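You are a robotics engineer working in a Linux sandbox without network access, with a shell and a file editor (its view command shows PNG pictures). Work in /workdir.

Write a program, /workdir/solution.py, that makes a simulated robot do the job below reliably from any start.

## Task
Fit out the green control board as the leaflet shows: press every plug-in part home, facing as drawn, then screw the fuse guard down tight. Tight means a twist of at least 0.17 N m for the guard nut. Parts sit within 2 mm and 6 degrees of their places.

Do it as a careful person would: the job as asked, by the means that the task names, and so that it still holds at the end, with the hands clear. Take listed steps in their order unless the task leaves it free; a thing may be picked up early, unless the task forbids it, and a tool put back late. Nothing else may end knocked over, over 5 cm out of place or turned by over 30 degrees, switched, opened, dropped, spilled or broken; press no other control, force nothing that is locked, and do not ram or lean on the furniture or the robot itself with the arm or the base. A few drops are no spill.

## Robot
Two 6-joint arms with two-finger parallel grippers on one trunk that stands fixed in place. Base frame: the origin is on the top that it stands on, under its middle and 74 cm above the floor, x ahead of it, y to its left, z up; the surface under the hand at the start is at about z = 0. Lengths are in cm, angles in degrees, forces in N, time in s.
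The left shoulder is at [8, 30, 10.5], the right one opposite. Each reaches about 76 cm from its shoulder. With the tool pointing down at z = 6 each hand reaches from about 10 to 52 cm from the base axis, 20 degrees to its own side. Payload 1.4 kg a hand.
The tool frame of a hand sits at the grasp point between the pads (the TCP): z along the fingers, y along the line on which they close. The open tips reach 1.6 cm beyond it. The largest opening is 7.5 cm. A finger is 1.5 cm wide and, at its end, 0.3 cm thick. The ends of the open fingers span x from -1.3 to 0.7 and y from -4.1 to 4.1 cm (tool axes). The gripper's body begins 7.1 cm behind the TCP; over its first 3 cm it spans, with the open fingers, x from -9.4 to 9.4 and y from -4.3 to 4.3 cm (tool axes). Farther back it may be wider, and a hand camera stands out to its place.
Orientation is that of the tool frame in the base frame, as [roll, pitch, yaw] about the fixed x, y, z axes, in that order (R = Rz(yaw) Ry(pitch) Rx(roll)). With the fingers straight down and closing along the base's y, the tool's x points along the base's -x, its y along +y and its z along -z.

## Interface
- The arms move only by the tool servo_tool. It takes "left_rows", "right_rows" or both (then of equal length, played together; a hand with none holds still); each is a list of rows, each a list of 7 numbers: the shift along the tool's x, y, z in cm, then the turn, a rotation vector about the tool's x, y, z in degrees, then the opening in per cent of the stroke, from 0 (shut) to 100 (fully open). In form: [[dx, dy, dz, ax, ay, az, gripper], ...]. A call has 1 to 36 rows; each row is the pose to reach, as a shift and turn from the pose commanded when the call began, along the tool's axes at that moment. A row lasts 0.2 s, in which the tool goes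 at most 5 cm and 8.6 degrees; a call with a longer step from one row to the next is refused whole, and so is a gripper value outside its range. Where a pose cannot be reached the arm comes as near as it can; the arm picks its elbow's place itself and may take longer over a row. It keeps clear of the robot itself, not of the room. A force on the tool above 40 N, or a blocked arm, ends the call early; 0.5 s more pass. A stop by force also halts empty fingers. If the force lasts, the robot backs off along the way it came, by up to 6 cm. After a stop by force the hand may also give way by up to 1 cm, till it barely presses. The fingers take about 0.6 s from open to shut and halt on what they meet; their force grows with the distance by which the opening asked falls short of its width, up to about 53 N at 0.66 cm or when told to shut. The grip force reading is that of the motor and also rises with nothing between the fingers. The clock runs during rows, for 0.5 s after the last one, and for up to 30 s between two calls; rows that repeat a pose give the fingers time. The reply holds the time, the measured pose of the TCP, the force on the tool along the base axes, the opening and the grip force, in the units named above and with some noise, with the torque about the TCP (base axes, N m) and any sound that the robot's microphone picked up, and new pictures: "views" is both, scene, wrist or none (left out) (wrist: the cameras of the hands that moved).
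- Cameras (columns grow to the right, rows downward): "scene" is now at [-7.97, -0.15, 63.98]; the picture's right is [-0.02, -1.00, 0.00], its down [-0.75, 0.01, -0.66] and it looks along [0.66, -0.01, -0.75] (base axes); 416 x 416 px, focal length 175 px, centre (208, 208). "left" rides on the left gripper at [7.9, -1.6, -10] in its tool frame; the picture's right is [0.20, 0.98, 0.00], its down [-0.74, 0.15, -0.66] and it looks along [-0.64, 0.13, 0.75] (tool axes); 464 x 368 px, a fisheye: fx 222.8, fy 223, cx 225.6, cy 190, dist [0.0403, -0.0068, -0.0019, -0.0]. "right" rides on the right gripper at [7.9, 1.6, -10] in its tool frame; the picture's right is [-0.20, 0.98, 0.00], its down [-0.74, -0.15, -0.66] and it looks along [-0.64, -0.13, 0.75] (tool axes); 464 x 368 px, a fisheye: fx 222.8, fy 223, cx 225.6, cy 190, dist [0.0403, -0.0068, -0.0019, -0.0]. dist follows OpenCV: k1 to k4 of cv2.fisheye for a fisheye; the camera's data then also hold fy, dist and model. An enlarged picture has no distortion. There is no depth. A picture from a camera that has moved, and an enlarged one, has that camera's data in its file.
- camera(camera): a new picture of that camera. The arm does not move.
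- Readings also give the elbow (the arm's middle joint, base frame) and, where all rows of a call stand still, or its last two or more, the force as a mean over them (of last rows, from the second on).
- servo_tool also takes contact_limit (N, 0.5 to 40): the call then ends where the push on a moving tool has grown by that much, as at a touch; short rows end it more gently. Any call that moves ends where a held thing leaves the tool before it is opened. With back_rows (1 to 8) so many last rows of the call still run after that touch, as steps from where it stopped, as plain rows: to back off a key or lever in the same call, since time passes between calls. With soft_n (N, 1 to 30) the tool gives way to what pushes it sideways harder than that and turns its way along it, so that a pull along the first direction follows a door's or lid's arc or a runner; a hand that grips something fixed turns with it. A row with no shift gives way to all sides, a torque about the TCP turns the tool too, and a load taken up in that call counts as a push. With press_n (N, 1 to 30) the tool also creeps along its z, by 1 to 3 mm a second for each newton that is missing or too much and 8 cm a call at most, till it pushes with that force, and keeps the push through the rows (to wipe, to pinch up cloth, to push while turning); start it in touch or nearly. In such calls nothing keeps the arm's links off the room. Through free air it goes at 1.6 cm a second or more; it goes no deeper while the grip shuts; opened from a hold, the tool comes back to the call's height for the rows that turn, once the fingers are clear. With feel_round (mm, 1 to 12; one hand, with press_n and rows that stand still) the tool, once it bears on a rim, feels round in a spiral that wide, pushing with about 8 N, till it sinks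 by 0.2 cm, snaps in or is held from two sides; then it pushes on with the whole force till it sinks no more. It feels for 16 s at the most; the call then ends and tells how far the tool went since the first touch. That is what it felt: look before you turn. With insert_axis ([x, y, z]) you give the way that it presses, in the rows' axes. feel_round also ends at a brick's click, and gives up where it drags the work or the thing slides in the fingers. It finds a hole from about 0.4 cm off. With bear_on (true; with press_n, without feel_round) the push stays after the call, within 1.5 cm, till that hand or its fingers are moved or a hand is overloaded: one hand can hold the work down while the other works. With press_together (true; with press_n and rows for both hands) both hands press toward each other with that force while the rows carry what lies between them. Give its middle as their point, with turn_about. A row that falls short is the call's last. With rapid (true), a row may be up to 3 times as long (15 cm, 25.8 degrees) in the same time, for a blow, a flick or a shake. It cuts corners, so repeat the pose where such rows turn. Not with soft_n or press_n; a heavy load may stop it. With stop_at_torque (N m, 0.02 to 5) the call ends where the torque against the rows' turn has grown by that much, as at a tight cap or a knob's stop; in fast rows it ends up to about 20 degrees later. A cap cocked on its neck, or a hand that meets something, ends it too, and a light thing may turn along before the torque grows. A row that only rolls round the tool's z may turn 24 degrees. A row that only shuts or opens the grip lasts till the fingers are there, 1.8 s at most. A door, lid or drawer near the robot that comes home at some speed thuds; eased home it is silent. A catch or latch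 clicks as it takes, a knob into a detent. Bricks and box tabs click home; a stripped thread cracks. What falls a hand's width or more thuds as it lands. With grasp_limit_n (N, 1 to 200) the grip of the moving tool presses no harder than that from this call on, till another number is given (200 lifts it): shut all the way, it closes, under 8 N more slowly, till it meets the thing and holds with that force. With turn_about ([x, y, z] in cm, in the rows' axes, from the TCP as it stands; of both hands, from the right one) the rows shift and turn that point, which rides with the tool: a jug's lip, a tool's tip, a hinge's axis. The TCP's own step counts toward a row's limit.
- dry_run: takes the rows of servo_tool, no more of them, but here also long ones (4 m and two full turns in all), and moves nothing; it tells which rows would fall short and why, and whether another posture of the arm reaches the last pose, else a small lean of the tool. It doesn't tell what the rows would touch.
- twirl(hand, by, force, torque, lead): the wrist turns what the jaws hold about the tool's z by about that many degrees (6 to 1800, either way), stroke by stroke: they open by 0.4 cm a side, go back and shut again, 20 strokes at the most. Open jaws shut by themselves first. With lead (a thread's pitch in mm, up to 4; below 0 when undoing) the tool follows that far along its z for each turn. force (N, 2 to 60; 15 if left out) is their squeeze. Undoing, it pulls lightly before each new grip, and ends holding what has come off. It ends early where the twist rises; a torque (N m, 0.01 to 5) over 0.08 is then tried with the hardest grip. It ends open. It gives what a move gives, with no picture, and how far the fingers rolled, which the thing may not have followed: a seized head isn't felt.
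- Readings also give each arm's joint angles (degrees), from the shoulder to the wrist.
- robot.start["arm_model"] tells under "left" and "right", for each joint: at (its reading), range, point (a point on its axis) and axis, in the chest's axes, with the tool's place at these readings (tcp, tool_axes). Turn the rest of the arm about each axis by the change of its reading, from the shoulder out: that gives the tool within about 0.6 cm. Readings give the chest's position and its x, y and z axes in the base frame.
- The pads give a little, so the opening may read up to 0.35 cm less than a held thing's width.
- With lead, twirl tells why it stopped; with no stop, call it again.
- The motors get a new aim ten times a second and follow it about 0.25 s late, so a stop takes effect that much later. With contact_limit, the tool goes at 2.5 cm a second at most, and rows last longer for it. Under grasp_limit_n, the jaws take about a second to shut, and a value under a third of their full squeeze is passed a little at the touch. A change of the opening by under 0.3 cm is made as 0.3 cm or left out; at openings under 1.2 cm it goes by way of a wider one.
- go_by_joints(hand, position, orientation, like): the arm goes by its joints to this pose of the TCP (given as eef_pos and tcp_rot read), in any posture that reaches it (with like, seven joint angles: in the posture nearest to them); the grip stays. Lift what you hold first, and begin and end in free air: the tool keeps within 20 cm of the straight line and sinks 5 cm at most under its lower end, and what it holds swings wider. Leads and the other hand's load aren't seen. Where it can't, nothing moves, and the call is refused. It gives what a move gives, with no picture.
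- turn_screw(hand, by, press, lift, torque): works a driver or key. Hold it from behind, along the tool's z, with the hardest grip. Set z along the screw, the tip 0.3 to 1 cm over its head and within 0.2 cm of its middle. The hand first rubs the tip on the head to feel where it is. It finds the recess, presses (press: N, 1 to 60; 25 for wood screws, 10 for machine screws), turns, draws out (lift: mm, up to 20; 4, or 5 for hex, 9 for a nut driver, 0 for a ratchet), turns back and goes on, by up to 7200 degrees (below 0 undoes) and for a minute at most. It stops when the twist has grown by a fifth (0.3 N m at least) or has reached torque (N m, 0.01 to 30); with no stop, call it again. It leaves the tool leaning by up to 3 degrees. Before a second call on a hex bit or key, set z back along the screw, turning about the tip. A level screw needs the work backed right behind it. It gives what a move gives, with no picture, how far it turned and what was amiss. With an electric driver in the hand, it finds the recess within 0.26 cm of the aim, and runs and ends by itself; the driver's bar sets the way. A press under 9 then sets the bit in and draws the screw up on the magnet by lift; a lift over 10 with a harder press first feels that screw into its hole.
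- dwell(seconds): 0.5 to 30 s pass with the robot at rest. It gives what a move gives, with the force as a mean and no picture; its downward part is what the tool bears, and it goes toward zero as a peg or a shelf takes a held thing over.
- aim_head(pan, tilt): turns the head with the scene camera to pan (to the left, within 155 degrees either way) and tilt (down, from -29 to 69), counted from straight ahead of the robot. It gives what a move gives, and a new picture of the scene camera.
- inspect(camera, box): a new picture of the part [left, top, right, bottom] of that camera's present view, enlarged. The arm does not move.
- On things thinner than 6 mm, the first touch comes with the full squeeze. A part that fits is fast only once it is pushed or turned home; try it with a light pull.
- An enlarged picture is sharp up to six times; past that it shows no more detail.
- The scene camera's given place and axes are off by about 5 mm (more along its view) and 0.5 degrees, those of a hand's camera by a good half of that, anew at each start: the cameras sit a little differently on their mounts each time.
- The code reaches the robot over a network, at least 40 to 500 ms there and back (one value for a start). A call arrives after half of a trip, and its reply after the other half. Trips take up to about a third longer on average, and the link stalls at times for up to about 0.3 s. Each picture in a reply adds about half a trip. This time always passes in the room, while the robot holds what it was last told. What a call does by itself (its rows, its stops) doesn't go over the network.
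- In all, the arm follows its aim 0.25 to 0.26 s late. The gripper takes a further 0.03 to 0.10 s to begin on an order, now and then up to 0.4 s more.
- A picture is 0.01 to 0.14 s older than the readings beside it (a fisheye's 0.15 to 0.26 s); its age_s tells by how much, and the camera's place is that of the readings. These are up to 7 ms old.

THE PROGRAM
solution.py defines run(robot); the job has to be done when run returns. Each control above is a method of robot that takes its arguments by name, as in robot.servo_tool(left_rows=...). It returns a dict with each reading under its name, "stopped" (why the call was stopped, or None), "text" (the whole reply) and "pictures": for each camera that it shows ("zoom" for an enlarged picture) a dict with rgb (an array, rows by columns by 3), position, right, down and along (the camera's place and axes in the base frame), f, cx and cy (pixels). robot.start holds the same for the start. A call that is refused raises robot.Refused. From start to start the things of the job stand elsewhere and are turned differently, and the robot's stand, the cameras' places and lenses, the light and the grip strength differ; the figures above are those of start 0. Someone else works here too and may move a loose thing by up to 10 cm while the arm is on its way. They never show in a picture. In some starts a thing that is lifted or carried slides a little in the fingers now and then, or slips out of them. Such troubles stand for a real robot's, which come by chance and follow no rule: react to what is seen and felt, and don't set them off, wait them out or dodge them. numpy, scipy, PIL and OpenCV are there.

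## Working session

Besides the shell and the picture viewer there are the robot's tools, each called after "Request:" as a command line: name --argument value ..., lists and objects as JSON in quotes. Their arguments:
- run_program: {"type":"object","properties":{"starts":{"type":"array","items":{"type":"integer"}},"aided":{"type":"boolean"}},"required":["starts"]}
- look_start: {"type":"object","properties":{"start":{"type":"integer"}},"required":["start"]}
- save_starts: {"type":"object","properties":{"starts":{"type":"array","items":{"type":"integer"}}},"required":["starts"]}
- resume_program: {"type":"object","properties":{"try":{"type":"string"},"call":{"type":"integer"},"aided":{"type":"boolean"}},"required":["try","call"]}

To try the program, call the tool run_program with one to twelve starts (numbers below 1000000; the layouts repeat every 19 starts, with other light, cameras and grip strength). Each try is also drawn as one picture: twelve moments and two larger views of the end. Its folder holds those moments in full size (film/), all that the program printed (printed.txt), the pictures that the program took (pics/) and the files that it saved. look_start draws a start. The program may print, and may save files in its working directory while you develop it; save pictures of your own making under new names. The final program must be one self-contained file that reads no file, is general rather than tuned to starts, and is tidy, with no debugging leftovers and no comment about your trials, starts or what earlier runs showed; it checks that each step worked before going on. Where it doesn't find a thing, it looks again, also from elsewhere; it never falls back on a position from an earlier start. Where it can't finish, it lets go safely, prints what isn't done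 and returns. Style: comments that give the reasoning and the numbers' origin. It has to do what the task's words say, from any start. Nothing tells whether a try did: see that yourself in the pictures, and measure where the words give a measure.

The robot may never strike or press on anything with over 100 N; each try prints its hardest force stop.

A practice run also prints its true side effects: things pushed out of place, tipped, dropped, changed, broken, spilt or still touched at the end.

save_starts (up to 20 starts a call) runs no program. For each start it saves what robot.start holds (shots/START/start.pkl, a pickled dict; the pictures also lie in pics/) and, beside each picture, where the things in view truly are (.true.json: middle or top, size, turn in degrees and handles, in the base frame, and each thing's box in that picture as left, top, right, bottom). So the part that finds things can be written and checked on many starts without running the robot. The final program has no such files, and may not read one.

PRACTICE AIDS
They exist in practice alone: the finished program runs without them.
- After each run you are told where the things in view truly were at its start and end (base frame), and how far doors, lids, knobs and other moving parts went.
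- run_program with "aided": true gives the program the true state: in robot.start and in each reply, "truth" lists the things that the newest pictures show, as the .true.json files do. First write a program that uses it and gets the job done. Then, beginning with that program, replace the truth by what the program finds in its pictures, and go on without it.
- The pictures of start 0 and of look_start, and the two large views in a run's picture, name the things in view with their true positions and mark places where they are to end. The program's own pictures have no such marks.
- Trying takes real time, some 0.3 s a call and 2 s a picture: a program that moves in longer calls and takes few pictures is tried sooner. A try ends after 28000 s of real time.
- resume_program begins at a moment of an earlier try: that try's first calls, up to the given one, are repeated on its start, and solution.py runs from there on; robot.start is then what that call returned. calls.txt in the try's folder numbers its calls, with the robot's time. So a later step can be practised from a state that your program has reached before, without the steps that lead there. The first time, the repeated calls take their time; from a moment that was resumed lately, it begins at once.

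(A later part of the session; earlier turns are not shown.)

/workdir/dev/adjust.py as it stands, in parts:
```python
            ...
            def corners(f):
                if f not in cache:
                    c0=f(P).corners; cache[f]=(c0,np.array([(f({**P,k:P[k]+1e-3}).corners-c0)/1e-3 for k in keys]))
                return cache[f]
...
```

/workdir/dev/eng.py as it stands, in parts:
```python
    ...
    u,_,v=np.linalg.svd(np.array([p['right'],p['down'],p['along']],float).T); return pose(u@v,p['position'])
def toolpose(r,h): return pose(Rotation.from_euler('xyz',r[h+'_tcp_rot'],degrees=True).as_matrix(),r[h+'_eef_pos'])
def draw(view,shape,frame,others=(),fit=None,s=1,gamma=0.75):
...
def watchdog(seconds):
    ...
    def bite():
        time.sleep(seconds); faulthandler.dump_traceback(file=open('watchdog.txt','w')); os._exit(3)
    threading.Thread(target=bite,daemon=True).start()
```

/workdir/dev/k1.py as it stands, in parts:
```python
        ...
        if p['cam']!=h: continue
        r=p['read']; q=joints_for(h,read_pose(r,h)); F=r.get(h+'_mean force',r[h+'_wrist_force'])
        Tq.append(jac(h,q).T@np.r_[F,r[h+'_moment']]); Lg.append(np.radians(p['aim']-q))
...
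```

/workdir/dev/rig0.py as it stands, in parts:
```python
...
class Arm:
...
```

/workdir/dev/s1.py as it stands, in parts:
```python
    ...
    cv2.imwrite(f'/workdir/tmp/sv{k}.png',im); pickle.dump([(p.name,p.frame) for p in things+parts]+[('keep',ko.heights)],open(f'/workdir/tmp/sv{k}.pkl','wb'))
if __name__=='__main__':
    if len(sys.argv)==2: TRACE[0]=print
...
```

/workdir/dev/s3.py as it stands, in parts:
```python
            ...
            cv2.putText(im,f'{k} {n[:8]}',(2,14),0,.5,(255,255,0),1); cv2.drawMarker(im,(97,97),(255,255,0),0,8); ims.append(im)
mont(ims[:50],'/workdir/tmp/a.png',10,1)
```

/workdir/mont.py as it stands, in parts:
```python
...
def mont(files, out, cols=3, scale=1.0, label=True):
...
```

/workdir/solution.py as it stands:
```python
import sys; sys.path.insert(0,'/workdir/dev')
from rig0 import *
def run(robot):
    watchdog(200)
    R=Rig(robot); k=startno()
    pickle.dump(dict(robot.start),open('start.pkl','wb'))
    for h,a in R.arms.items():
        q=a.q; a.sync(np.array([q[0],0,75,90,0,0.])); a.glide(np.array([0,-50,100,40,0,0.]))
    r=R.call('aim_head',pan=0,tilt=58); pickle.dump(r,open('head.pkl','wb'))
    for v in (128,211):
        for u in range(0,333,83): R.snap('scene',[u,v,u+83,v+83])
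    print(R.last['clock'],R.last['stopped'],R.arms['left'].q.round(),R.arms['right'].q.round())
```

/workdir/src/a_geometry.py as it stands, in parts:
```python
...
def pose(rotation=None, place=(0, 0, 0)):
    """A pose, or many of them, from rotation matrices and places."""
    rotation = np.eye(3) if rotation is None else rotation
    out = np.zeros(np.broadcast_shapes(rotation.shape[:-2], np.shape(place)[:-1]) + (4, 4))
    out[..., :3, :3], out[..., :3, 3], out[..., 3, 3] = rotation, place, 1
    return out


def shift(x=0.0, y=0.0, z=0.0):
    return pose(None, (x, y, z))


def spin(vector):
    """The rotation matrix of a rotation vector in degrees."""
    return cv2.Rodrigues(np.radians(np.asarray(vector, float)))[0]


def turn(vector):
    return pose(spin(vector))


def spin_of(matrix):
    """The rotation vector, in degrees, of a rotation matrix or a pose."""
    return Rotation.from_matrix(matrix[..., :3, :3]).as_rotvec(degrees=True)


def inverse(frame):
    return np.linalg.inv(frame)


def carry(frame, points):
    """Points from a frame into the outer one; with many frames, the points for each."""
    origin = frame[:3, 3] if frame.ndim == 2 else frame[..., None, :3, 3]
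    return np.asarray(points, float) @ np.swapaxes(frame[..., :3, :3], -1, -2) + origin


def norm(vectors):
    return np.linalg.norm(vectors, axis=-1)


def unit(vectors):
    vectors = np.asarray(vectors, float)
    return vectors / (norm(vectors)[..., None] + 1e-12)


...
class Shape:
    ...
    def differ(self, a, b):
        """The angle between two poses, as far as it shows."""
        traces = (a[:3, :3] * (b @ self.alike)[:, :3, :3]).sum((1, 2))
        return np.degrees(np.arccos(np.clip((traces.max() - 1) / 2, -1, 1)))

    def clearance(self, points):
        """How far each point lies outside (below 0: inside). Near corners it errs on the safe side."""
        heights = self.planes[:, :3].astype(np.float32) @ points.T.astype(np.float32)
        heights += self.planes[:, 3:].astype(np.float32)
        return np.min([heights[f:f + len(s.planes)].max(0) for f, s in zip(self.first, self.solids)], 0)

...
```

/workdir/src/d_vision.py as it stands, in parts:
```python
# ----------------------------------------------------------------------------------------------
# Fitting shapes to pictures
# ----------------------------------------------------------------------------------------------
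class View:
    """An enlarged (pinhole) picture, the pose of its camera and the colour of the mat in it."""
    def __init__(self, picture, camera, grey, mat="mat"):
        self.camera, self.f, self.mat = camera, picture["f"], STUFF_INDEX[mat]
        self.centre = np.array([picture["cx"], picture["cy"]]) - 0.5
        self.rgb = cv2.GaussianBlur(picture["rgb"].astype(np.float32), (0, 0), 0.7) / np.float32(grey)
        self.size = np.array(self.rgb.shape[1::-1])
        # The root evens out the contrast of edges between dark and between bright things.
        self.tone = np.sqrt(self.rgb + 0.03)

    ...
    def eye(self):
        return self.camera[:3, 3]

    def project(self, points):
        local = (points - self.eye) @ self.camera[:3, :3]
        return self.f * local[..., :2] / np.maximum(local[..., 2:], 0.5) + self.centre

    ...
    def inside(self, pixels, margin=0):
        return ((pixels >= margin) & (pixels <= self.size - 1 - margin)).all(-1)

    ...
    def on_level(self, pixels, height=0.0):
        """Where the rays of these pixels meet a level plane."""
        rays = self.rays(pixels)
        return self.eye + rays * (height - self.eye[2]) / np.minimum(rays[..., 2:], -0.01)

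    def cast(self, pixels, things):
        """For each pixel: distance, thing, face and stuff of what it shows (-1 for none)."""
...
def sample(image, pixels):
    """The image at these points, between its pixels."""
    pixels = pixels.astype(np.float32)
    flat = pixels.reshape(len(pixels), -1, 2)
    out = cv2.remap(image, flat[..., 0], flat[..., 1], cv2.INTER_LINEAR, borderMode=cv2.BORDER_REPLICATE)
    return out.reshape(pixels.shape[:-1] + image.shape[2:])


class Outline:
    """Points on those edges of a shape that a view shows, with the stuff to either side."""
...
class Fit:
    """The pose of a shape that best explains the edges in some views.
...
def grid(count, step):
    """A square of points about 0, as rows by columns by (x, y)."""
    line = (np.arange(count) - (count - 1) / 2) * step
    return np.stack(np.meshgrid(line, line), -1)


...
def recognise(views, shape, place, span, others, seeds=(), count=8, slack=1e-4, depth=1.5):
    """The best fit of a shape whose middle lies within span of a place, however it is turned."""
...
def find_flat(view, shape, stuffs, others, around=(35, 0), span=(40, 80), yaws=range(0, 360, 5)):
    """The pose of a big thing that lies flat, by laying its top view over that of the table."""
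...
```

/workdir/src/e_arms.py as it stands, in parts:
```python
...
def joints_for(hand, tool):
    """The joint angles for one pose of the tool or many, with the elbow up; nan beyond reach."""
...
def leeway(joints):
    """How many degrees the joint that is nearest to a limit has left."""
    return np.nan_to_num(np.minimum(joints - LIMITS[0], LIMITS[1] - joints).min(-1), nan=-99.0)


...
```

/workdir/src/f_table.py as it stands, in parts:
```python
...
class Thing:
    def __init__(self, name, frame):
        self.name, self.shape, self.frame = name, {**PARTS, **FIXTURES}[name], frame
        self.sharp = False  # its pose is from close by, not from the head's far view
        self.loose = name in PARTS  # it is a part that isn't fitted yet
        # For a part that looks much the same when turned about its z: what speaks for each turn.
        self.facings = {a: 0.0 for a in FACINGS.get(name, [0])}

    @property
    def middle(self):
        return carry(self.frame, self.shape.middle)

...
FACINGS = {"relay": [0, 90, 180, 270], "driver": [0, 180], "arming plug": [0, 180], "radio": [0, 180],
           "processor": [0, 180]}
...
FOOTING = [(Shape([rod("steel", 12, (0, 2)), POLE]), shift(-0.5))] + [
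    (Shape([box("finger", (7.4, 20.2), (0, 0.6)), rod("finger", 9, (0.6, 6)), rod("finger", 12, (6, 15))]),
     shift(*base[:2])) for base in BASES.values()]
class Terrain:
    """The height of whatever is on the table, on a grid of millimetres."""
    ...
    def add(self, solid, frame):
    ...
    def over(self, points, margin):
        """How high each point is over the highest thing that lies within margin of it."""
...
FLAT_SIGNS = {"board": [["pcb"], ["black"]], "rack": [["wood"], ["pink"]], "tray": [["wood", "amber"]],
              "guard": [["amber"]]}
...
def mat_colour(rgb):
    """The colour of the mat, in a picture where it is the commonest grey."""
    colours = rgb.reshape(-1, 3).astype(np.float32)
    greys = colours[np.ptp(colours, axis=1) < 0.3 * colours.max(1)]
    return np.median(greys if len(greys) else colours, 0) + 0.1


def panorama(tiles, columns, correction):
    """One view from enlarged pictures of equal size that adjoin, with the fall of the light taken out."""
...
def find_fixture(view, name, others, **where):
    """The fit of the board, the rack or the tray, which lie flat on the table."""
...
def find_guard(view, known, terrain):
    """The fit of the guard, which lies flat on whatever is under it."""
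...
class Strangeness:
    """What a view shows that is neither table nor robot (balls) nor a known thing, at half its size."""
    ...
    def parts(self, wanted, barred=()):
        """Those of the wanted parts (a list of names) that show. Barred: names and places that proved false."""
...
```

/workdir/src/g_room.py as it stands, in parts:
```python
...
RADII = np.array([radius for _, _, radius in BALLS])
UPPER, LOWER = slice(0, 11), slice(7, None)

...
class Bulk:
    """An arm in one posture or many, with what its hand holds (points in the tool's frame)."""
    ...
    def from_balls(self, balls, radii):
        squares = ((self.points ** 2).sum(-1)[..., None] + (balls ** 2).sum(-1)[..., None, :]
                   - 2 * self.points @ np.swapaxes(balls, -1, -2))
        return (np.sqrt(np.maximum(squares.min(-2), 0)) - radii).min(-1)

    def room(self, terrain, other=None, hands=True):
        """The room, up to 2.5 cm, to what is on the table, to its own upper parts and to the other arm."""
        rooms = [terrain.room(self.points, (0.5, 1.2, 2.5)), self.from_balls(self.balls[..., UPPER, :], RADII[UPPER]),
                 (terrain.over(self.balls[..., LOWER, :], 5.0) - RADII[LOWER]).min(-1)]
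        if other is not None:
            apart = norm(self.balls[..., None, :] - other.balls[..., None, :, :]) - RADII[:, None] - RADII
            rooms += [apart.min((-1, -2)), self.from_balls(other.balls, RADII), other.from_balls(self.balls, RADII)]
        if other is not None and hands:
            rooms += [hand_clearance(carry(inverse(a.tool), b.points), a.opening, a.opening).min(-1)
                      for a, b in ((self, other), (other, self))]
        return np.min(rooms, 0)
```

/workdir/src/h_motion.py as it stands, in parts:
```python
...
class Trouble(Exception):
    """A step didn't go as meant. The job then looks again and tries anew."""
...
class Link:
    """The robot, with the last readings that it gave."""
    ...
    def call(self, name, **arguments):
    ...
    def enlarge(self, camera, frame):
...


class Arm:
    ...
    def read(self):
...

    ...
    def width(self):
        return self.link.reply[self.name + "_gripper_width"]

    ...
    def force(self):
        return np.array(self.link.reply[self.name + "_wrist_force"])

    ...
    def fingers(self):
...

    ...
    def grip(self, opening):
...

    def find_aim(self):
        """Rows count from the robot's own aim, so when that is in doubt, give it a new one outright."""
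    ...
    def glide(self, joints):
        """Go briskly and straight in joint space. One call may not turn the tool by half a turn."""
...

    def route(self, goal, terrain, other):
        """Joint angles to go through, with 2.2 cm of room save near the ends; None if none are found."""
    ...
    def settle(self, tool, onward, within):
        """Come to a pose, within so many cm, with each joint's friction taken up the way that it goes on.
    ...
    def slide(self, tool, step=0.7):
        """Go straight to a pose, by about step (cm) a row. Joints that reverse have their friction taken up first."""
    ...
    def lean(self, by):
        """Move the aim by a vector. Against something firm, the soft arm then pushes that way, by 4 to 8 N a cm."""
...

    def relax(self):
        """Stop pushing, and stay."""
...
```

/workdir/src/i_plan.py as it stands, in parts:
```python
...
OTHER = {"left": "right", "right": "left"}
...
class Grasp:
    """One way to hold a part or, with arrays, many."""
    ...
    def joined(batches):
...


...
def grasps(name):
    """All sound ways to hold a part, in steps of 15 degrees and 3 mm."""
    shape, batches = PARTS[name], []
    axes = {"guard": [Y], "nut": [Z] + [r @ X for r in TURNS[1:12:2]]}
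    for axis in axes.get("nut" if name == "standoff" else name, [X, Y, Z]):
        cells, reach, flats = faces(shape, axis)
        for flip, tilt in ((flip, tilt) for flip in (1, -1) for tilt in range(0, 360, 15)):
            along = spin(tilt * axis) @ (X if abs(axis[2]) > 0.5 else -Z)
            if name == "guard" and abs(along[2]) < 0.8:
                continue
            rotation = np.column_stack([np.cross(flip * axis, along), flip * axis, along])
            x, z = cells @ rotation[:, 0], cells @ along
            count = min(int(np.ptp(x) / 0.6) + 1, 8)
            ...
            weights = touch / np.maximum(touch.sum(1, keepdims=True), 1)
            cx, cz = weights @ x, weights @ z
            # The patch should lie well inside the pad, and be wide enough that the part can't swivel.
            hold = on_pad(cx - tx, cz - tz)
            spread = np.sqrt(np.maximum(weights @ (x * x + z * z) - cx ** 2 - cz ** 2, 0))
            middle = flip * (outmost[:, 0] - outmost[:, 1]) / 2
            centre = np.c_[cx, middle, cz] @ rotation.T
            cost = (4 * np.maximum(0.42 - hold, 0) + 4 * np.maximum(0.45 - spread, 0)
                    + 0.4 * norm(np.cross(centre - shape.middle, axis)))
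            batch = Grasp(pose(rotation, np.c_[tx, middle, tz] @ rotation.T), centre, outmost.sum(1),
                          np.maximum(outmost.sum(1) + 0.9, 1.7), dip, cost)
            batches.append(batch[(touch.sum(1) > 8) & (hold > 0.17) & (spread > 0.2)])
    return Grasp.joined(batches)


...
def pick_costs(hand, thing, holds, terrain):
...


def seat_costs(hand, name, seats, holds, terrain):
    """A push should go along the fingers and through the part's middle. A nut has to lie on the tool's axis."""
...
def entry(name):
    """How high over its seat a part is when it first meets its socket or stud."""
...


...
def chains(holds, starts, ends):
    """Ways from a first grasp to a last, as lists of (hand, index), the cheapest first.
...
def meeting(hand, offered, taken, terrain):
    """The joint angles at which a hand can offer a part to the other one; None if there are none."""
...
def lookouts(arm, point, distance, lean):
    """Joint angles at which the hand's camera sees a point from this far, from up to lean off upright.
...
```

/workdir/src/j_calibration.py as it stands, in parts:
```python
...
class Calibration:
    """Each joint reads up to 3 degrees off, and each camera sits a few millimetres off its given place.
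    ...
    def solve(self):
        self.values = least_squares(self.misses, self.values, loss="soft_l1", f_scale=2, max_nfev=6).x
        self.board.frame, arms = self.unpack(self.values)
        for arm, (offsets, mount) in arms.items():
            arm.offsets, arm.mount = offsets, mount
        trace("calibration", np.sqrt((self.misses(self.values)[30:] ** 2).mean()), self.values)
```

```bash
cd /workdir; python - <<'E'
p='src/i_plan.py'; s=open(p).read()
s=s.replace("+ 0.4 * norm(np.cross(centre - shape.middle, axis)))","+ 0.4 * norm(np.cross(centre - shape.middle, axis)) + 2 * (outmost.sum(1) < 0.6))")
open(p,'w').write(s)
E
cat > src/k_cell.py <<'E'


# ----------------------------------------------------------------------------------------------
# The work place: both arms, and what is known of the things in it
# ----------------------------------------------------------------------------------------------

class Cell:
    def __init__(self, robot):
        self.link = Link(robot)
        self.arms = {name: Arm(self.link, name) for name in BASES}
        self.board, self.things = None, []
        self.ground, self.clutter = Terrain(FOOTING), []
        self.head_error, self.barred = np.eye(4), []

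    def other(self, arm):
        return self.arms[OTHER[arm.name]]

    def holder(self, thing):
        return next((arm for arm in self.arms.values() if arm.held is thing), None)

    def lying(self):
        return [thing for thing in self.things if not self.holder(thing)]

    def models(self, *without):
        return [thing.model for thing in self.lying() if thing not in without]

    def terrain(self, *without, clutter=True):
        return Terrain(self.models(*without) + self.clutter * clutter, self.ground)

    # ------------------------------------------------------------------ going about

    def travel(self, arm, joints, terrain=None):
        """Go to some joint angles. The other arm gets out of the way first, unless it holds something."""
        terrain, other = terrain or self.terrain(), self.other(arm)
        if not other.held and np.abs(other.joints - AWAY)[1:].max() > 6:
            self.go(other, AWAY, terrain)
        self.go(arm, joints, terrain)

    def go(self, arm, joints, terrain):
        way = arm.route(joints, terrain, self.other(arm).bulk()) if leeway(joints) > 0 else None
        if way is None:
            raise Trouble(f"the {arm.name} arm has no free way")
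        trace("go", arm.name, len(way), joints)
        for step in way:
            if not arm.aim_known and arm.bulk().points[:, 2].min() > CEILING:
                arm.find_aim()
            arm.glide(step)
        # Friction alone doesn't keep a joint this far from its aim.
        if (np.abs(arm.aim - arm.read) > 2.5 * BAND + 0.5).any():
            trace("astray", arm.name, arm.aim - arm.read)
            arm.aim_known = False

    def park(self, pan=0):
        terrain = self.terrain()
        for arm in self.arms.values():
            joints = AWAY + [pan * np.sign(BASES[arm.name][1]), 0, 0, 0, 0, 0]
            if np.abs(arm.joints - joints).max() > 6:
                self.go(arm, joints, terrain)

    def look_from(self, arm, joints, costs, terrain, low=CEILING - 1):
        """Go to the cheapest of these postures that has room."""
        order = np.argsort(costs)[:150]
        for few in np.split(order, range(10, len(order), 10)) if len(order) else []:
            bulk = arm.bulk(joints[few])
            roomy = few[(bulk.room(terrain) > 2) & (bulk.points[..., 2].min(1) > low)]
            if len(roomy):
                return self.travel(arm, joints[roomy[0]], terrain)
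        raise Trouble(f"the {arm.name} hand has nowhere to look from")

    # ------------------------------------------------------------------ seeing from the head

    def overview(self):
        """The table as the head sees it, enlarged five times, from the arms' feet to the far edge."""
        side = self.link.robot.start["pictures"]["scene"]["rgb"].shape[0] // 5
        tiles = [self.link.enlarge("scene", (u, v, u + side, v + side))
                 for v in (128, 128 + side) for u in range(0, 5 * side, side)]
        trace_keep("tiles", tiles)
        return panorama(tiles, 5, self.head_error)

    def strangeness(self, view):
        balls = []
        for arm in self.arms.values():
            bulk = arm.bulk()
            balls += [*zip(bulk.balls, RADII + 0.3), *((point, 1.8) for point in bulk.points)]
        strangeness = Strangeness(view, FOOTING + [thing.model for thing in self.lying()], balls)
        self.ground = Terrain(FOOTING, strangeness.keep_out)
        return strangeness

    def begin(self):
        """Raise the arms, find the board, and learn the arms' errors from it."""
        for arm in self.arms.values():
            arm.find_aim()
            arm.glide(arm.joints - [0, 20, 0, 0, 0, 0])
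            arm.glide(AWAY)
        for pan in (0, 25, -25):
            self.link.call("aim_head", pan=pan, tilt=58)
            view = self.overview()
            fit = find_fixture(view, "board", FOOTING)
            trace_fit("board", fit)
            if fit.support > 0.5:
                break
        else:
            raise Trouble("the board is nowhere to be seen")
        self.board = Thing("board", laid_flat(view, fit.frame))
        self.things = [self.board]
        self.things += [Thing(name, laid_flat(view, find_fixture(view, name, FOOTING + self.models()).frame))
                        for name in ("rack", "tray")]
        self.strangeness(view)
        calibration = Calibration(list(self.arms.values()), self.board)
        for arm in self.arms.values():
            self.calibrate(arm, calibration)

    def calibrate(self, arm, calibration):
        board, terrain, been, greys = self.board, self.terrain(), [], []
        for opening in (7, 1.5, 3, 7, 2, 4, 7):
            joints, rays = lookouts(arm, board.middle, 29, 50)
            # Each posture should differ from the earlier ones in as many joints as may be.
            novelty = np.min([np.sqrt(np.abs(joints - j) @ np.diag([2, 1, 1, 1, 1.5, 0.5])).sum(1) for j in been]
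                             or [30 * -rays[:, 2]], 0)
            arm.opening = opening
            # Till the errors are known, the hand may be 4 cm from where it is read.
            self.look_from(arm, joints, -novelty, terrain, CEILING + 4)
            been.append(arm.joints)
            view = arm.look(board.middle, 17)
            pixels = grid(40, view.size[0] / 40).reshape(-1, 2) + view.size / 2
            bare = view.cast(pixels, self.models() + [arm.fingers])[1] < 0
            bare &= self.ground.over(view.on_level(pixels), 0.1) > -0.1
            if bare.sum() > 100:
                greys.append(mat_colour(sample(view.rgb, pixels[bare]) * arm.grey))
                view = view.relit(arm.grey / np.median(greys, 0))
                arm.grey = np.median(greys, 0)
            yaw = np.degrees(np.arctan2(board.frame[1, 0], board.frame[0, 0]))
            guess = find_flat(view, board.shape, FLAT_SIGNS["board"], [arm.fingers], board.middle[:2], (6, 6),
                              yaw + np.arange(-9, 10, 3))
            fit = Fit([view], board.shape, guess, [arm.fingers], 1.5, (2, 2, 2, 5, 5, 5))
            fit = Fit([view], board.shape, fit.frame, [arm.fingers], 0.6, (2, 2, 2, 5, 5, 5))
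            trace_fit("calibration", fit)
            if fit.support > 0.45:
                calibration.add(arm, fit, arm.joints)
            if opening < 5:
                fit = Fit([arm.look(carry(arm.tool, -Z), 4.5)], *arm.fingers, reach=0.6, spread=(0.4,) * 3 + (0.6,) * 3,
                          pivot=arm.tool[:3, 3])
                trace_fit("fingers", fit)
                if fit.support > 0.3:
                    calibration.add(arm, fit)
            calibration.solve()
        if sum(sighting[0] is arm and sighting[1] is not None for sighting in calibration.sightings) < 3:
            raise Trouble(f"the {arm.name} hand's camera doesn't find the board")

    def survey(self, wanted, pan=0):
        """Find the loose things anew, from the head. wanted: the parts that should be lying about."""
        self.park(pan)
        self.link.call("aim_head", pan=0, tilt=58)
        view = self.overview()
        self.things = [self.board] + [t for t in self.things if t.name in PARTS and (not t.loose or self.holder(t))]
        # The board doesn't move, so where it seems to, the head's camera is off.
        fit = Fit([view], *self.board.model, self.models(self.board), 1.5, (0.6,) * 6, pivot=view.eye)
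        trace_fit("head", fit)
        error = self.board.frame @ inverse(fit.frame)
        self.head_error, view.camera = error @ self.head_error, error @ view.camera
        for name in ("rack", "tray"):
            fit = find_fixture(view, name, FOOTING + self.models())
            trace(name, fit.support, fit.frame[:3, 3])
            if fit.support > 0.3:
                self.things.append(Thing(name, laid_flat(view, fit.frame)))
        if "guard" in wanted:
            fit = find_guard(view, self.models(), Terrain(self.models()))
            if fit and fit.support > 0.4:
                self.things.append(Thing("guard", fit.frame))
        strangeness = self.strangeness(view)
        self.things += strangeness.parts([name for name in wanted if name != "guard"], self.barred)
        self.clutter = [(LUMP, shift(x, y)) for x, y, _ in strangeness.clutter()]
        trace_view("survey", view, self.models() + self.clutter)
        trace("survey", *[f"{t.name} {t.middle.round(1)}" for t in self.things])

    # ------------------------------------------------------------------ seeing from a hand

    def around(self, point, *without):
        return [thing.model for thing in self.lying()
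                if thing not in without and norm(thing.middle - point) < thing.shape.reach + 12]

    def examine(self, thing, arm):
        """Look at a part from two sides and learn its pose, and that of whatever may be in the fingers' way."""
        terrain, views, guard = self.terrain(), [], thing.name == "guard"
        for _ in range(2):
            joints, rays = lookouts(arm, thing.middle, 25 if guard else 20, 50)
            costs = np.abs(joints - arm.joints).max(1) / 70 + 3 * (1 + rays[:, 2])
            if views:
                apart = np.degrees(np.arccos(rays @ unit(thing.middle - views[0].eye)))
                costs += np.abs(apart - 38) / 6
            self.look_from(arm, joints, costs, terrain)
            views.append(arm.look(thing.middle, thing.shape.reach + 3.5))
        near = [t for t in self.lying() if t is not thing and t is not self.board and t.name not in FIXTURES and t.loose
                and norm(t.middle - thing.middle) < min(thing.shape.reach, 3) + t.shape.reach + 3]
        others = self.around(thing.middle, thing, *near)
        if guard:
            fit = Fit(views, *thing.model, others, 1.2, (1, 1, 0.5, 2, 2, 4), slack=0.1)
        else:
            fit = recognise(views, thing.shape, thing.middle, 1.6, others, [thing.frame], slack=0.12)
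        trace_fit("examine " + thing.name, fit)
        if fit.support < 0.42 or fit.merit < 1:
            self.barred.append((thing.name, thing.middle))
            raise Trouble(f"there is no {thing.name} where the head saw one")
        for view, seen in zip(views, fit.frames):
            view.camera = fit.frame @ inverse(seen) @ view.camera
        thing.place(fit.frame)
        for fixture in self.things:
            if fixture.name in ("rack", "tray") and fixture.distance(thing.middle) < 4:
                fit = Fit(views, *fixture.model, self.around(thing.middle, fixture), 0.7, (0.4, 0.4, 0.2, 0.2, 0.2, 0.7),
                          pivot=thing.middle)
                trace_fit(fixture.name, fit)
                fixture.frame = fit.frame
        for neighbour in near:
            if neighbour.name != "guard" and all(v.inside(v.project(neighbour.middle), 10) for v in views):
                fit = recognise(views, neighbour.shape, neighbour.middle, 1.0, self.around(thing.middle, neighbour),
                                [neighbour.frame], count=5)
                trace_fit("neighbour " + neighbour.name, fit)
                if fit.support > 0.4:
                    neighbour.frame = fit.frame
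        self.follow(thing, views, thing.frame, self.around(thing.middle, thing), (0.2,) * 3 + (4,) * 3)
        thing.sharp = True

    def follow(self, thing, views, guess, others, spread, axes=None):
        """Fit a part near a guess. Tells whether it was found there, facing as thought.

        Some parts differ only in a stripe or a pin when turned, so what each view says of that adds up.
        """
        fits = {a: Fit(views, thing.shape, guess @ turn(a * Z), others, 0.4, spread, axes) for a in thing.facings}
        for a, fit in fits.items():
            thing.facings[a] += fit.merit
        best = max(thing.facings, key=thing.facings.get)
        fit = fits[best]
        trace("facings", thing.name, *thing.facings.values())
        thing.facings = {(a - best) % 360: merit for a, merit in thing.facings.items()}
        thing.frame = fit.frame
        if fit.support < 0.6 and thing.name != "guard":
            again = recognise(views, thing.shape, thing.middle, 1.2, others, [fit.frame], depth=0.3)
            trace("again", fit.support, fit.merit, again.support, again.merit)
            if again.merit > fit.merit + 0.6 and again.support > fit.support:
                fit = again
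                thing.place(fit.frame)
        trace_fit("follow " + thing.name, fit)
        if fit.support < 0.33:
            raise Trouble(f"the {thing.name} isn't where it should be")
        return norm(thing.middle - carry(guess, thing.shape.middle)) < 0.8 and thing.shape.differ(guess, thing.frame) < 14

    def look_in_hand(self, arm):
        """Measure how a hand holds its part. The pads keep it centred and square between them."""
        thing, tool = arm.held, arm.tool
        if arm.width < arm.grasp.width - 0.55:
            arm.held = None
            raise Trouble(f"the {thing.name} has slipped out")
        views = [arm.look(carry(arm.load, point), half) for point, half in close_ups(thing)]
        others = self.around(tool[:3, 3]) + [a.fingers for a in self.arms.values()]
        same = self.follow(thing, views, arm.load, others, (0.2, 0.1, 0.2, 3, 5, 3), tool[:3, :3])
        trace("in hand", carry(arm.grasp.frame @ inverse(tool) @ thing.frame, [0, 0, 0]) * 0,
              (inverse(tool) @ (np.r_[thing.middle, 1] - np.r_[carry(arm.load, thing.shape.middle), 1]))[:3], gap(arm.load, thing.frame)[1])
        change = inverse(thing.frame) @ arm.load
        arm.grasp = replace(arm.grasp, frame=inverse(thing.frame) @ tool, centre=carry(change, arm.grasp.centre))
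        return same


LUMP = Shape([box("print", (1, 1), (0, 3))])


def close_ups(thing):
    """Where to look at a part, and how widely. Of the guard it is the ends that count."""
    if thing.name == "guard":
        return [(np.array([x, 0, 0.4]), 3.5) for x, _ in STUDS]
    return [(thing.shape.middle, thing.shape.reach + 0.8)]


def laid_flat(view, frame):
    """The pose that looks the same in a far view and lies on the table."""
    yaw = np.degrees(np.arctan2(frame[1, 0], frame[0, 0]))
    return pose(spin(yaw * Z), view.on_level(view.project(frame[:3, 3])))
E
python - <<'E'
p='/workdir/src/f_table.py'; s=open(p).read()
s=s.replace('''        self.name, self.shape, self.frame = name, {**PARTS, **FIXTURES}[name], frame
''','''        self.name, self.shape = name, {**PARTS, **FIXTURES}[name]
''').replace('''        # For a part that looks much the same when turned about its z: what speaks for each turn.
        self.facings = {a: 0.0 for a in FACINGS.get(name, [0])}
''','''        self.place(frame)

    def place(self, frame):
        self.frame = frame
        # For a part that looks much the same when turned about its z: what speaks for each turn.
        self.facings = {a: 0.0 for a in FACINGS.get(self.name, [0])}

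    def distance(self, points):
        return self.shape.clearance(carry(inverse(self.frame), np.reshape(points, (-1, 3)))).min()
''')
open(p,'w').write(s)
p='/workdir/src/d_vision.py'; s=open(p).read()
s=s.replace('''        self.camera, self.f, self.mat = camera, picture["f"], STUFF_INDEX[mat]''','''        self.picture, self.camera, self.f, self.mat = picture, camera, picture["f"], STUFF_INDEX[mat]''')
open(p,'w').write(s)
p='/workdir/src/k_cell.py'; s=open(p).read()
s=s.replace('''                view = view.relit(arm.grey / np.median(greys, 0))
                arm.grey = np.median(greys, 0)
''','''                arm.grey = np.median(greys, 0)
                view = View(view.picture, view.camera, arm.grey)
''').replace('''        trace("in hand", carry(arm.grasp.frame @ inverse(tool) @ thing.frame, [0, 0, 0]) * 0,
              (inverse(tool) @ (np.r_[thing.middle, 1] - np.r_[carry(arm.load, thing.shape.middle), 1]))[:3], gap(arm.load, thing.frame)[1])
''','''        trace("in hand", (thing.middle - carry(arm.load, thing.shape.middle)) @ tool[:3, :3], spin_of(thing.frame @ inverse(arm.load)) @ tool[:3, :3])
''')
open(p,'w').write(s)
E
cat > src/l_job.py <<'E'


# ----------------------------------------------------------------------------------------------
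# The job
# ----------------------------------------------------------------------------------------------

class Job(Cell):
    def __init__(self, robot):
        super().__init__(robot)
        self.done = 0
        self.surveys = 0

    def lacking(self):
        """The parts that should be lying about."""
        names = [name for name, _ in STEPS]
        for thing in self.things:
            if thing.name in names and (not thing.loose or self.holder(thing)):
                names.remove(thing.name)
        return names

    # ------------------------------------------------------------------ taking hold

    def take(self, arm, thing, grasp):
        """Close a hand on a part that lies, or that the other hand offers. False: it lies otherwise than thought."""
        giver = self.holder(thing)
        arm.opening = float(grasp.wide)
        near, far = shift(z=-grasp.dip - 0.9), shift(z=-grasp.dip - 3)
        self.travel(arm, joints_for(arm.name, thing.frame @ grasp.frame @ far))
        for look in range(2):
            others = self.around(thing.middle, thing) + [a.fingers for a in self.arms.values()]
            views = [arm.look(carry(thing.frame, point), half + 0.5) for point, half in close_ups(thing)]
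            before, expected = thing.middle, thing.frame
            same = self.follow(thing, views, thing.frame, others, (0.3, 0.3, 0.3, 2, 2, 2))
            trace("take", thing.middle - before, gap(thing.frame, expected)[1])
            if not same:
                if giver:
                    giver.grasp = replace(giver.grasp, frame=inverse(thing.frame) @ expected @ giver.grasp.frame)
                arm.slide(expected @ grasp.frame @ far)
                return False
            tool = thing.frame @ grasp.frame
            if look == 0 or norm(carry(inverse(arm.tool), tool[:3, 3])[:2]) > 0.08:
                arm.settle(tool @ near, tool, 0.07)
        arm.slide(tool, 0.5)
        trace("arrived", carry(inverse(tool), arm.tool[:3, 3]), gap(arm.tool, tool)[1], arm.force)
        if gap(arm.tool, tool)[0] > 0.35:
            raise Trouble(f"the fingers don't get round the {thing.name}")
        reached = inverse(tool) @ arm.tool
        arm.grip(0)
        trace("shut", arm.width, grasp.width)
        if not -0.5 < arm.width - grasp.width < 0.3:
            arm.grip(grasp.wide)
            raise Trouble(f"the fingers missed the {thing.name}")
        arm.held, arm.grasp = thing, replace(grasp, frame=grasp.frame @ shift(reached[0, 3], 0, reached[2, 3]))
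        if giver:
            self.let_go(giver)
        else:
            arm.slide(shift(z=3) @ arm.tool, 1.0)
            for other in self.things:
                other.sharp = False
        self.look_in_hand(arm)
        return True

    def let_go(self, arm):
        """Open a hand no more than needed, and draw it off along its fingers."""
        arm.held = None
        arm.grip(arm.grasp.wide)
        arm.slide(arm.tool @ shift(z=-arm.grasp.dip - 2), 0.9)

    def bring(self, thing, costs_at_end):
        """Get a part into a hand, with a grasp that will do for what comes then. Gives that arm and the pose's index."""
        for _ in range(7):
            holder, holds = self.holder(thing), grasps(thing.name)
            if holder:
                holds = Grasp.joined([holds, replace(holder.grasp, cost=0.0)[None]])
            for clutter in (True, False):
                terrain = self.terrain(thing, clutter=clutter)
                starts = {hand: np.full(len(holds.cost), np.inf) if holder else pick_costs(hand, thing, holds, terrain)
                          for hand in BASES}
                if holder:
                    starts[holder.name][-1] = 0
                ends = {hand: costs_at_end(hand, holds, terrain) for hand in BASES}
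                chain, joints = self.workable(thing, holds, chains(holds, starts, {h: ends[h][0] for h in BASES}), terrain)
                trace("plan", thing.name, *[f"{h} {starts[h].min():.1f} {ends[h][0].min():.1f}" for h in BASES], chain)
                if chain:
                    break
            else:
                raise Trouble(f"no way is found to hold the {thing.name}")
            arm = self.arms[chain[0][0]]
            if not holder:
                self.take(arm, thing, holds[chain[0][1]])
            elif len(chain) == 1:
                return arm, ends[arm.name][1][-1]
            else:
                self.travel(arm, joints, terrain)
                if self.look_in_hand(arm):
                    self.take(self.other(arm), thing, holds[chain[1][1]])
        raise Trouble(f"the {thing.name} doesn't come to lie well in a hand")

    def workable(self, thing, holds, options, terrain):
        """The first chain for which the arms have room, and where its first hand-over would be."""
        for cost, chain in options[:40]:
            hand, first = chain[0]
            if not self.holder(thing):
                joints = joints_for(hand, thing.frame @ holds.frame[first])
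                if Bulk(hand, joints, holds.wide[first]).own_room(terrain) < 0.5:
                    continue
            meetings = [meeting(hand, holds[a], holds[b], terrain) for (hand, a), (_, b) in zip(chain, chain[1:])]
            if all(joints is not None for joints in meetings):
                trace("chain", cost, *[f"{h} w {holds.width[i]:.1f} dip {holds.dip[i]:.1f} z {holds.frame[i, :3, 2].round(1)}" for h, i in chain])
                return chain, (meetings or [None])[0]
        return None, None

    # ------------------------------------------------------------------ fitting a part

    def see_board(self, arm, seat):
        """The board's pose as this hand's camera sees it round a seat, which takes out what is left of the arm's error."""
        place = carry(self.board.frame, seat[:3, 3])
        others = self.around(place, self.board) + [arm.fingers] + [(arm.held.shape, arm.load)] * bool(arm.held)
        fit = Fit([arm.look(place, 8)], *self.board.model, others, 0.45, (0.3, 0.3, 0.3, 0.4, 0.4, 0.4), pivot=place)
        trace_fit("seat", fit)
        trace("board off", fit.pivot - place, spin_of(fit.frame @ inverse(self.board.frame)))
        if fit.support < 0.3:
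            raise Trouble("the board doesn't show round the seat")
        return fit.frame

    def put_in(self, arm, seat):
        thing = arm.held
        hover = shift(z=entry(thing.name) + 0.8) @ seat
        self.travel(arm, joints_for(arm.name, shift(z=1.2) @ self.board.frame @ hover @ arm.grasp.frame))
        for look in range(3):
            if not self.look_in_hand(arm):
                return False
            board = self.see_board(arm, seat)
            off = inverse(board @ hover) @ arm.load
            trace("hover", off[:3, 3], spin_of(off))
            if look and norm(off[:2, 3]) < 0.05 and norm(spin_of(off)) < 1:
                break
            arm.settle(board @ hover @ arm.grasp.frame, board @ seat @ arm.grasp.frame, 0.04)
        free = arm.force
        arm.slide(board @ shift(z=entry(thing.name) - 0.3) @ seat @ arm.grasp.frame, 0.3)
        for _ in range(14):
            off = inverse(board @ seat) @ arm.load
            trace("push", off[:3, 3], spin_of(off), arm.force - free, arm.link.reply["text"][-150:] if "sound" in arm.link.reply["text"] or "click" in arm.link.reply["text"] else "")
            if (arm.force - free)[2] > (24 if thing.name not in ("standoff", "guard", "nut") else 5):
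                break
            arm.lean(-0.6 * Z)
        trace_view("pushed", arm.look(thing.middle, 3), [(thing.shape, arm.load), (self.board.shape, board)])
        arm.relax()
        self.let_go(arm)
        board = self.see_board(arm, seat)
        fit = Fit([arm.look(carry(board @ seat, thing.shape.middle), thing.shape.reach + 1)], thing.shape, board @ seat,
                  self.around(thing.middle, thing) + [arm.fingers], 0.8, (0.03, 0.03, 0.5, 3, 3, 3))
        trace_fit("seated", fit)
        off = inverse(board @ seat) @ fit.frame
        trace("seated", off[:3, 3], spin_of(off))
        thing.frame, thing.loose = self.board.frame @ seat, False
        return True

    def step(self, name, seat):
        held = [arm.held for arm in self.arms.values() if arm.held and arm.held.name == name]
        lying = [thing for thing in self.things if thing.name == name and thing.loose]
        if not lying:
            raise Trouble(f"no {name} is in sight")
        thing = (held or sorted(lying, key=lambda t: self.board.distance(t.middle)))[0]
        if not held and not thing.sharp:
            self.examine(thing, min(self.arms.values(), key=lambda arm: norm(BASES[arm.name] - thing.middle)))
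        seats = seat @ thing.shape.alike
        # A round part is fitted the way up that it is drawn, but turned as suits the hand.
        seats = seats[::2] if len(seats) > 2 else seats
        arm, index = self.bring(thing, lambda hand, holds, terrain: seat_costs(
            hand, name, self.board.frame @ seats, holds, terrain))
        return self.put_in(arm, seats[index])

    def recover(self):
        for arm in self.arms.values():
            if not arm.held and arm.bulk().points[:, 2].min() < CEILING:
                arm.slide(arm.tool @ shift(z=-3))
        if not any(arm.held for arm in self.arms.values()):
            self.survey(self.lacking())

    def run(self):
        self.begin()
        self.survey(self.lacking())
        for name, seat in STEPS:
            for _ in range(4):
                trace("STEP", name, self.link.reply["clock"])
                try:
                    if self.step(name, seat):
                        break
                except Trouble as trouble:
                    trace("TROUBLE", trouble)
                    self.recover()
            else:
                print("not done:", name)
                return
        self.park()


def run(robot):
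    Job(robot).run()
E
python - <<'E'
p='/workdir/src/g_room.py'; s=open(p).read()
s=s.replace('''    def room(self, terrain, other=None, hands=True):
        """The room, up to 2.5 cm, to what is on the table, to its own upper parts and to the other arm."""
        rooms = [terrain.room(self.points, (0.5, 1.2, 2.5)), self.from_balls(self.balls[..., UPPER, :], RADII[UPPER]),
                 (terrain.over(self.balls[..., LOWER, :], 5.0) - RADII[LOWER]).min(-1)]
''','''    def own_room(self, terrain):
        """The room between the hand and its own arm, and between the forearm and what is on the table."""
        return np.minimum(self.from_balls(self.balls[..., UPPER, :], RADII[UPPER]),
                          (terrain.over(self.balls[..., LOWER, :], 5.0) - RADII[LOWER]).min(-1))

    def room(self, terrain, other=None, hands=True):
        """All the room that it has, up to 2.5 cm."""
        rooms = [terrain.room(self.points, (0.5, 1.2, 2.5)), self.own_room(terrain)]
''').replace("UPPER, LOWER = slice(0, 11), slice(7, None)","UPPER, LOWER = slice(0, 10), slice(7, None)")
open(p,'w').write(s)
E
cat > dev/hooks.py <<'E'


# ---- development hooks (not in the final program) ----
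import os as _os, pickle as _pickle, time as _time, threading as _threading, faulthandler as _fh, traceback as _tb
_S = dict(n=0, link=None, log=None, t0=_time.time())
def _fmt(x):
    if isinstance(x, (float, np.floating)): return '%.2f' % x
    if isinstance(x, np.ndarray): return np.array2string(x, precision=2, suppress_small=True, max_line_width=300)
    if isinstance(x, list): return str([(a, int(b)) for a, b in x])
    return str(x)
def trace(*a):
    if _S['log'] is None: _S['log'] = open('log.txt', 'a')
    c = _S['link'].reply['clock'] if _S['link'] else 0
    _S['log'].write('%4.0f c%d ' % (c, _S.get('calls', 0)) + ' '.join(map(_fmt, a)) + '\n'); _S['log'].flush()
def _slim(v):
    p = dict(v.picture); p['rgb'] = cv2.imencode('.png', p['rgb'], [cv2.IMWRITE_PNG_COMPRESSION, 1])[1]
    return dict(p=p, camera=v.camera, grey=getattr(v, 'grey', None), mat=v.mat)
def _name(shape):
    return next((n for n, s in {**PARTS, **FIXTURES}.items() if s is shape), None) or ('lump' if shape is LUMP else ('fingers', 2 * (np.abs(shape.corners[:, 1]).min() - .03)) if len(shape.solids) == 12 else 'footing')
def trace_keep(tag, data):
    _S['n'] += 1; _os.makedirs('d', exist_ok=True); _pickle.dump(data, open('d/%04d_%s.pkl' % (_S['n'], tag.replace(' ', '_')), 'wb')); return _S['n']
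def trace_fit(tag, fit):
    n = trace_keep(tag, dict(views=[_slim(v) for v in fit.views], name=_name(fit.shape), frame=fit.frame, frames=fit.frames, others=[(_name(s), f) for s, f in fit.others], support=fit.support))
    trace('  #%d' % n, tag, 'sup', fit.support, *(['merit', fit.merit] if 'merit' in vars(fit) else []))
def trace_view(tag, view, models):
    n = trace_keep(tag, dict(views=[_slim(view)], models=[(_name(s), f) for s, f in models])); trace('  #%d' % n, tag)
_vi = View.__init__
def _view(self, picture, camera, grey, mat='mat'):
    _vi(self, picture, camera, grey, mat); self.grey = grey if np.ndim(grey) == 1 else np.median(grey.reshape(-1, 3)[::97], 0)
View.__init__ = _view
_call = Link.call
def _logged(self, name, **k):
    _S['link'] = self; _S['calls'] = _S.get('calls', 0) + 1
    r = _call(self, name, **k)
    if r.get('stopped'): trace('STOPPED', r['stopped'], r['text'][-300:])
    for key in r:
        if key not in _KNOWN and not key.endswith(_ENDS): trace('KEY', key, str(r[key])[:200])
    return r
_KNOWN = ('stopped', 'text', 'clock', 'chest position', 'chest axes', 'head pan, tilt', 'pictures', 'truth')
_ENDS = ('_eef_pos', '_tcp_rot', '_wrist_force', '_moment', '_gripper_width', '_finger_force', '_joint angles', '_elbow', '_mean force')
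Link.call = _logged
def _watchdog(seconds):
    def bite():
        _time.sleep(seconds); _fh.dump_traceback(file=open('watchdog.txt', 'w')); _os._exit(3)
    _threading.Thread(target=bite, daemon=True).start()
_run = run
def run(robot):
    _watchdog(WATCHDOG)
    try: _run(robot)
    except Exception:
        trace(_tb.format_exc()); print(_tb.format_exc()[-500:])
    trace('END real', _time.time() - _S['t0'], 'cpu', _time.process_time())
E
cat > dev/build.py <<'E'
"""python build.py [final | watchdog_seconds [extra.py]]"""
import glob,sys,re
src=''.join(open(f).read() for f in sorted(glob.glob('/workdir/src/*.py')))
if sys.argv[1]=='final':
    src=''.join(l for l in src.splitlines(True) if not re.match(r'\s*trace(_\w+)?\(',l))
else:
    src="import os\nos.environ['OMP_NUM_THREADS']=os.environ['OPENBLAS_NUM_THREADS']='1'\n"+src
    for f in sys.argv[2:]: src+='\n'+open(f).read()
    src+='\nWATCHDOG=%s\n'%sys.argv[1]+open('/workdir/dev/hooks.py').read()
open('/workdir/solution.py','w').write(src); compile(src,'solution.py','exec'); print(len(src.splitlines()),'lines')
E
cat > dev/show.py <<'E'
"""python show.py RUN_DIR ids|pattern...  -> tmp/a.png"""
from eng import *
def shape_of(n): return fingers(round(n[1],2)) if isinstance(n,tuple) else LUMP if n=='lump' else {**PARTS,**FIXTURES}.get(n)
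def load(f):
    d=pickle.load(open(f,'rb')); V=[]
    for v in d['views']:
        p=dict(v['p']); p['rgb']=cv2.imdecode(p['rgb'],1); V.append(View(p,v['camera'],v['grey'],list(STUFFS)[v['mat']]))
    d['views']=V
    for k in('others','models'):
        if k in d: d[k]=[(shape_of(n),fr) for n,fr in d[k] if shape_of(n)]
    if 'name' in d: d['shape']=shape_of(d['name'])
    return d
def pics(f,raw=False):
    d=load(f); out=[]
    for i,v in enumerate(d['views']):
        if raw: im=draw(v,None,None)
        elif 'shape' in d: im=draw(v,d['shape'],d['frames'][i],d['others'])
        else:
            im=draw(v,None,None)
            for s,fr in d['models']:
                o=Outline(v,s,fr,[m for m in d['models'] if m[1] is not fr] if len(d['models'])<5 else (),4)
                for u in v.project(carry(fr,o.points)): cv2.circle(im,tuple(u.astype(int)),1,(255,0,255) if s is LUMP else (0,255,0),-1)
        cv2.putText(im,os.path.basename(f)[1:-4][:26],(3,18),0,.65,(255,255,0),2); out.append(im)
    return out
def rundir(r): return sorted(glob.glob(f'/workdir/runs/*{r}'))[-1]
if __name__=='__main__':
    A=sys.argv[2:]; raw='raw' in A; sc=[float(a[1:]) for a in A if a[0]=='x']; A=[a for a in A if a!='raw' and a[0]!='x']; F=[]
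    for a in A:
        D=rundir(sys.argv[1])
        if '-' in a: F+=[f for i in range(int(a.split('-')[0]),int(a.split('-')[1])+1) for f in glob.glob(f'{D}/d/{i:04d}_*')]
        else: F+=sorted(glob.glob(f'{D}/d/{int(a):04d}_*' if a.isdigit() else f'{D}/d/*_{a}*'))
    ims=[im for f in F if 'tiles' not in f for im in pics(f,raw)]
    s=sc[0] if sc else .8 if ims[0].shape[1]>1000 else .6 if len(ims)>6 else 1
    mont(ims,'/workdir/tmp/a.png',max(1,min(len(ims),int(1750/s/ims[0].shape[1]))),s)
E
cat >> dev/eng.py <<'E'
def trace_fit(*a): pass
trace_view=trace_keep=trace_fit
E
cat > tmp/x1.py <<'E'
STEPS_ALL=STEPS
_step=Job.step
def _s(self,name,seat):
    if name=='orange fuse': raise SystemError('enough')
    return _step(self,name,seat)
Job.step=_s
E
python dev/build.py 900 tmp/x1.py
```

```text
2149 lines
```

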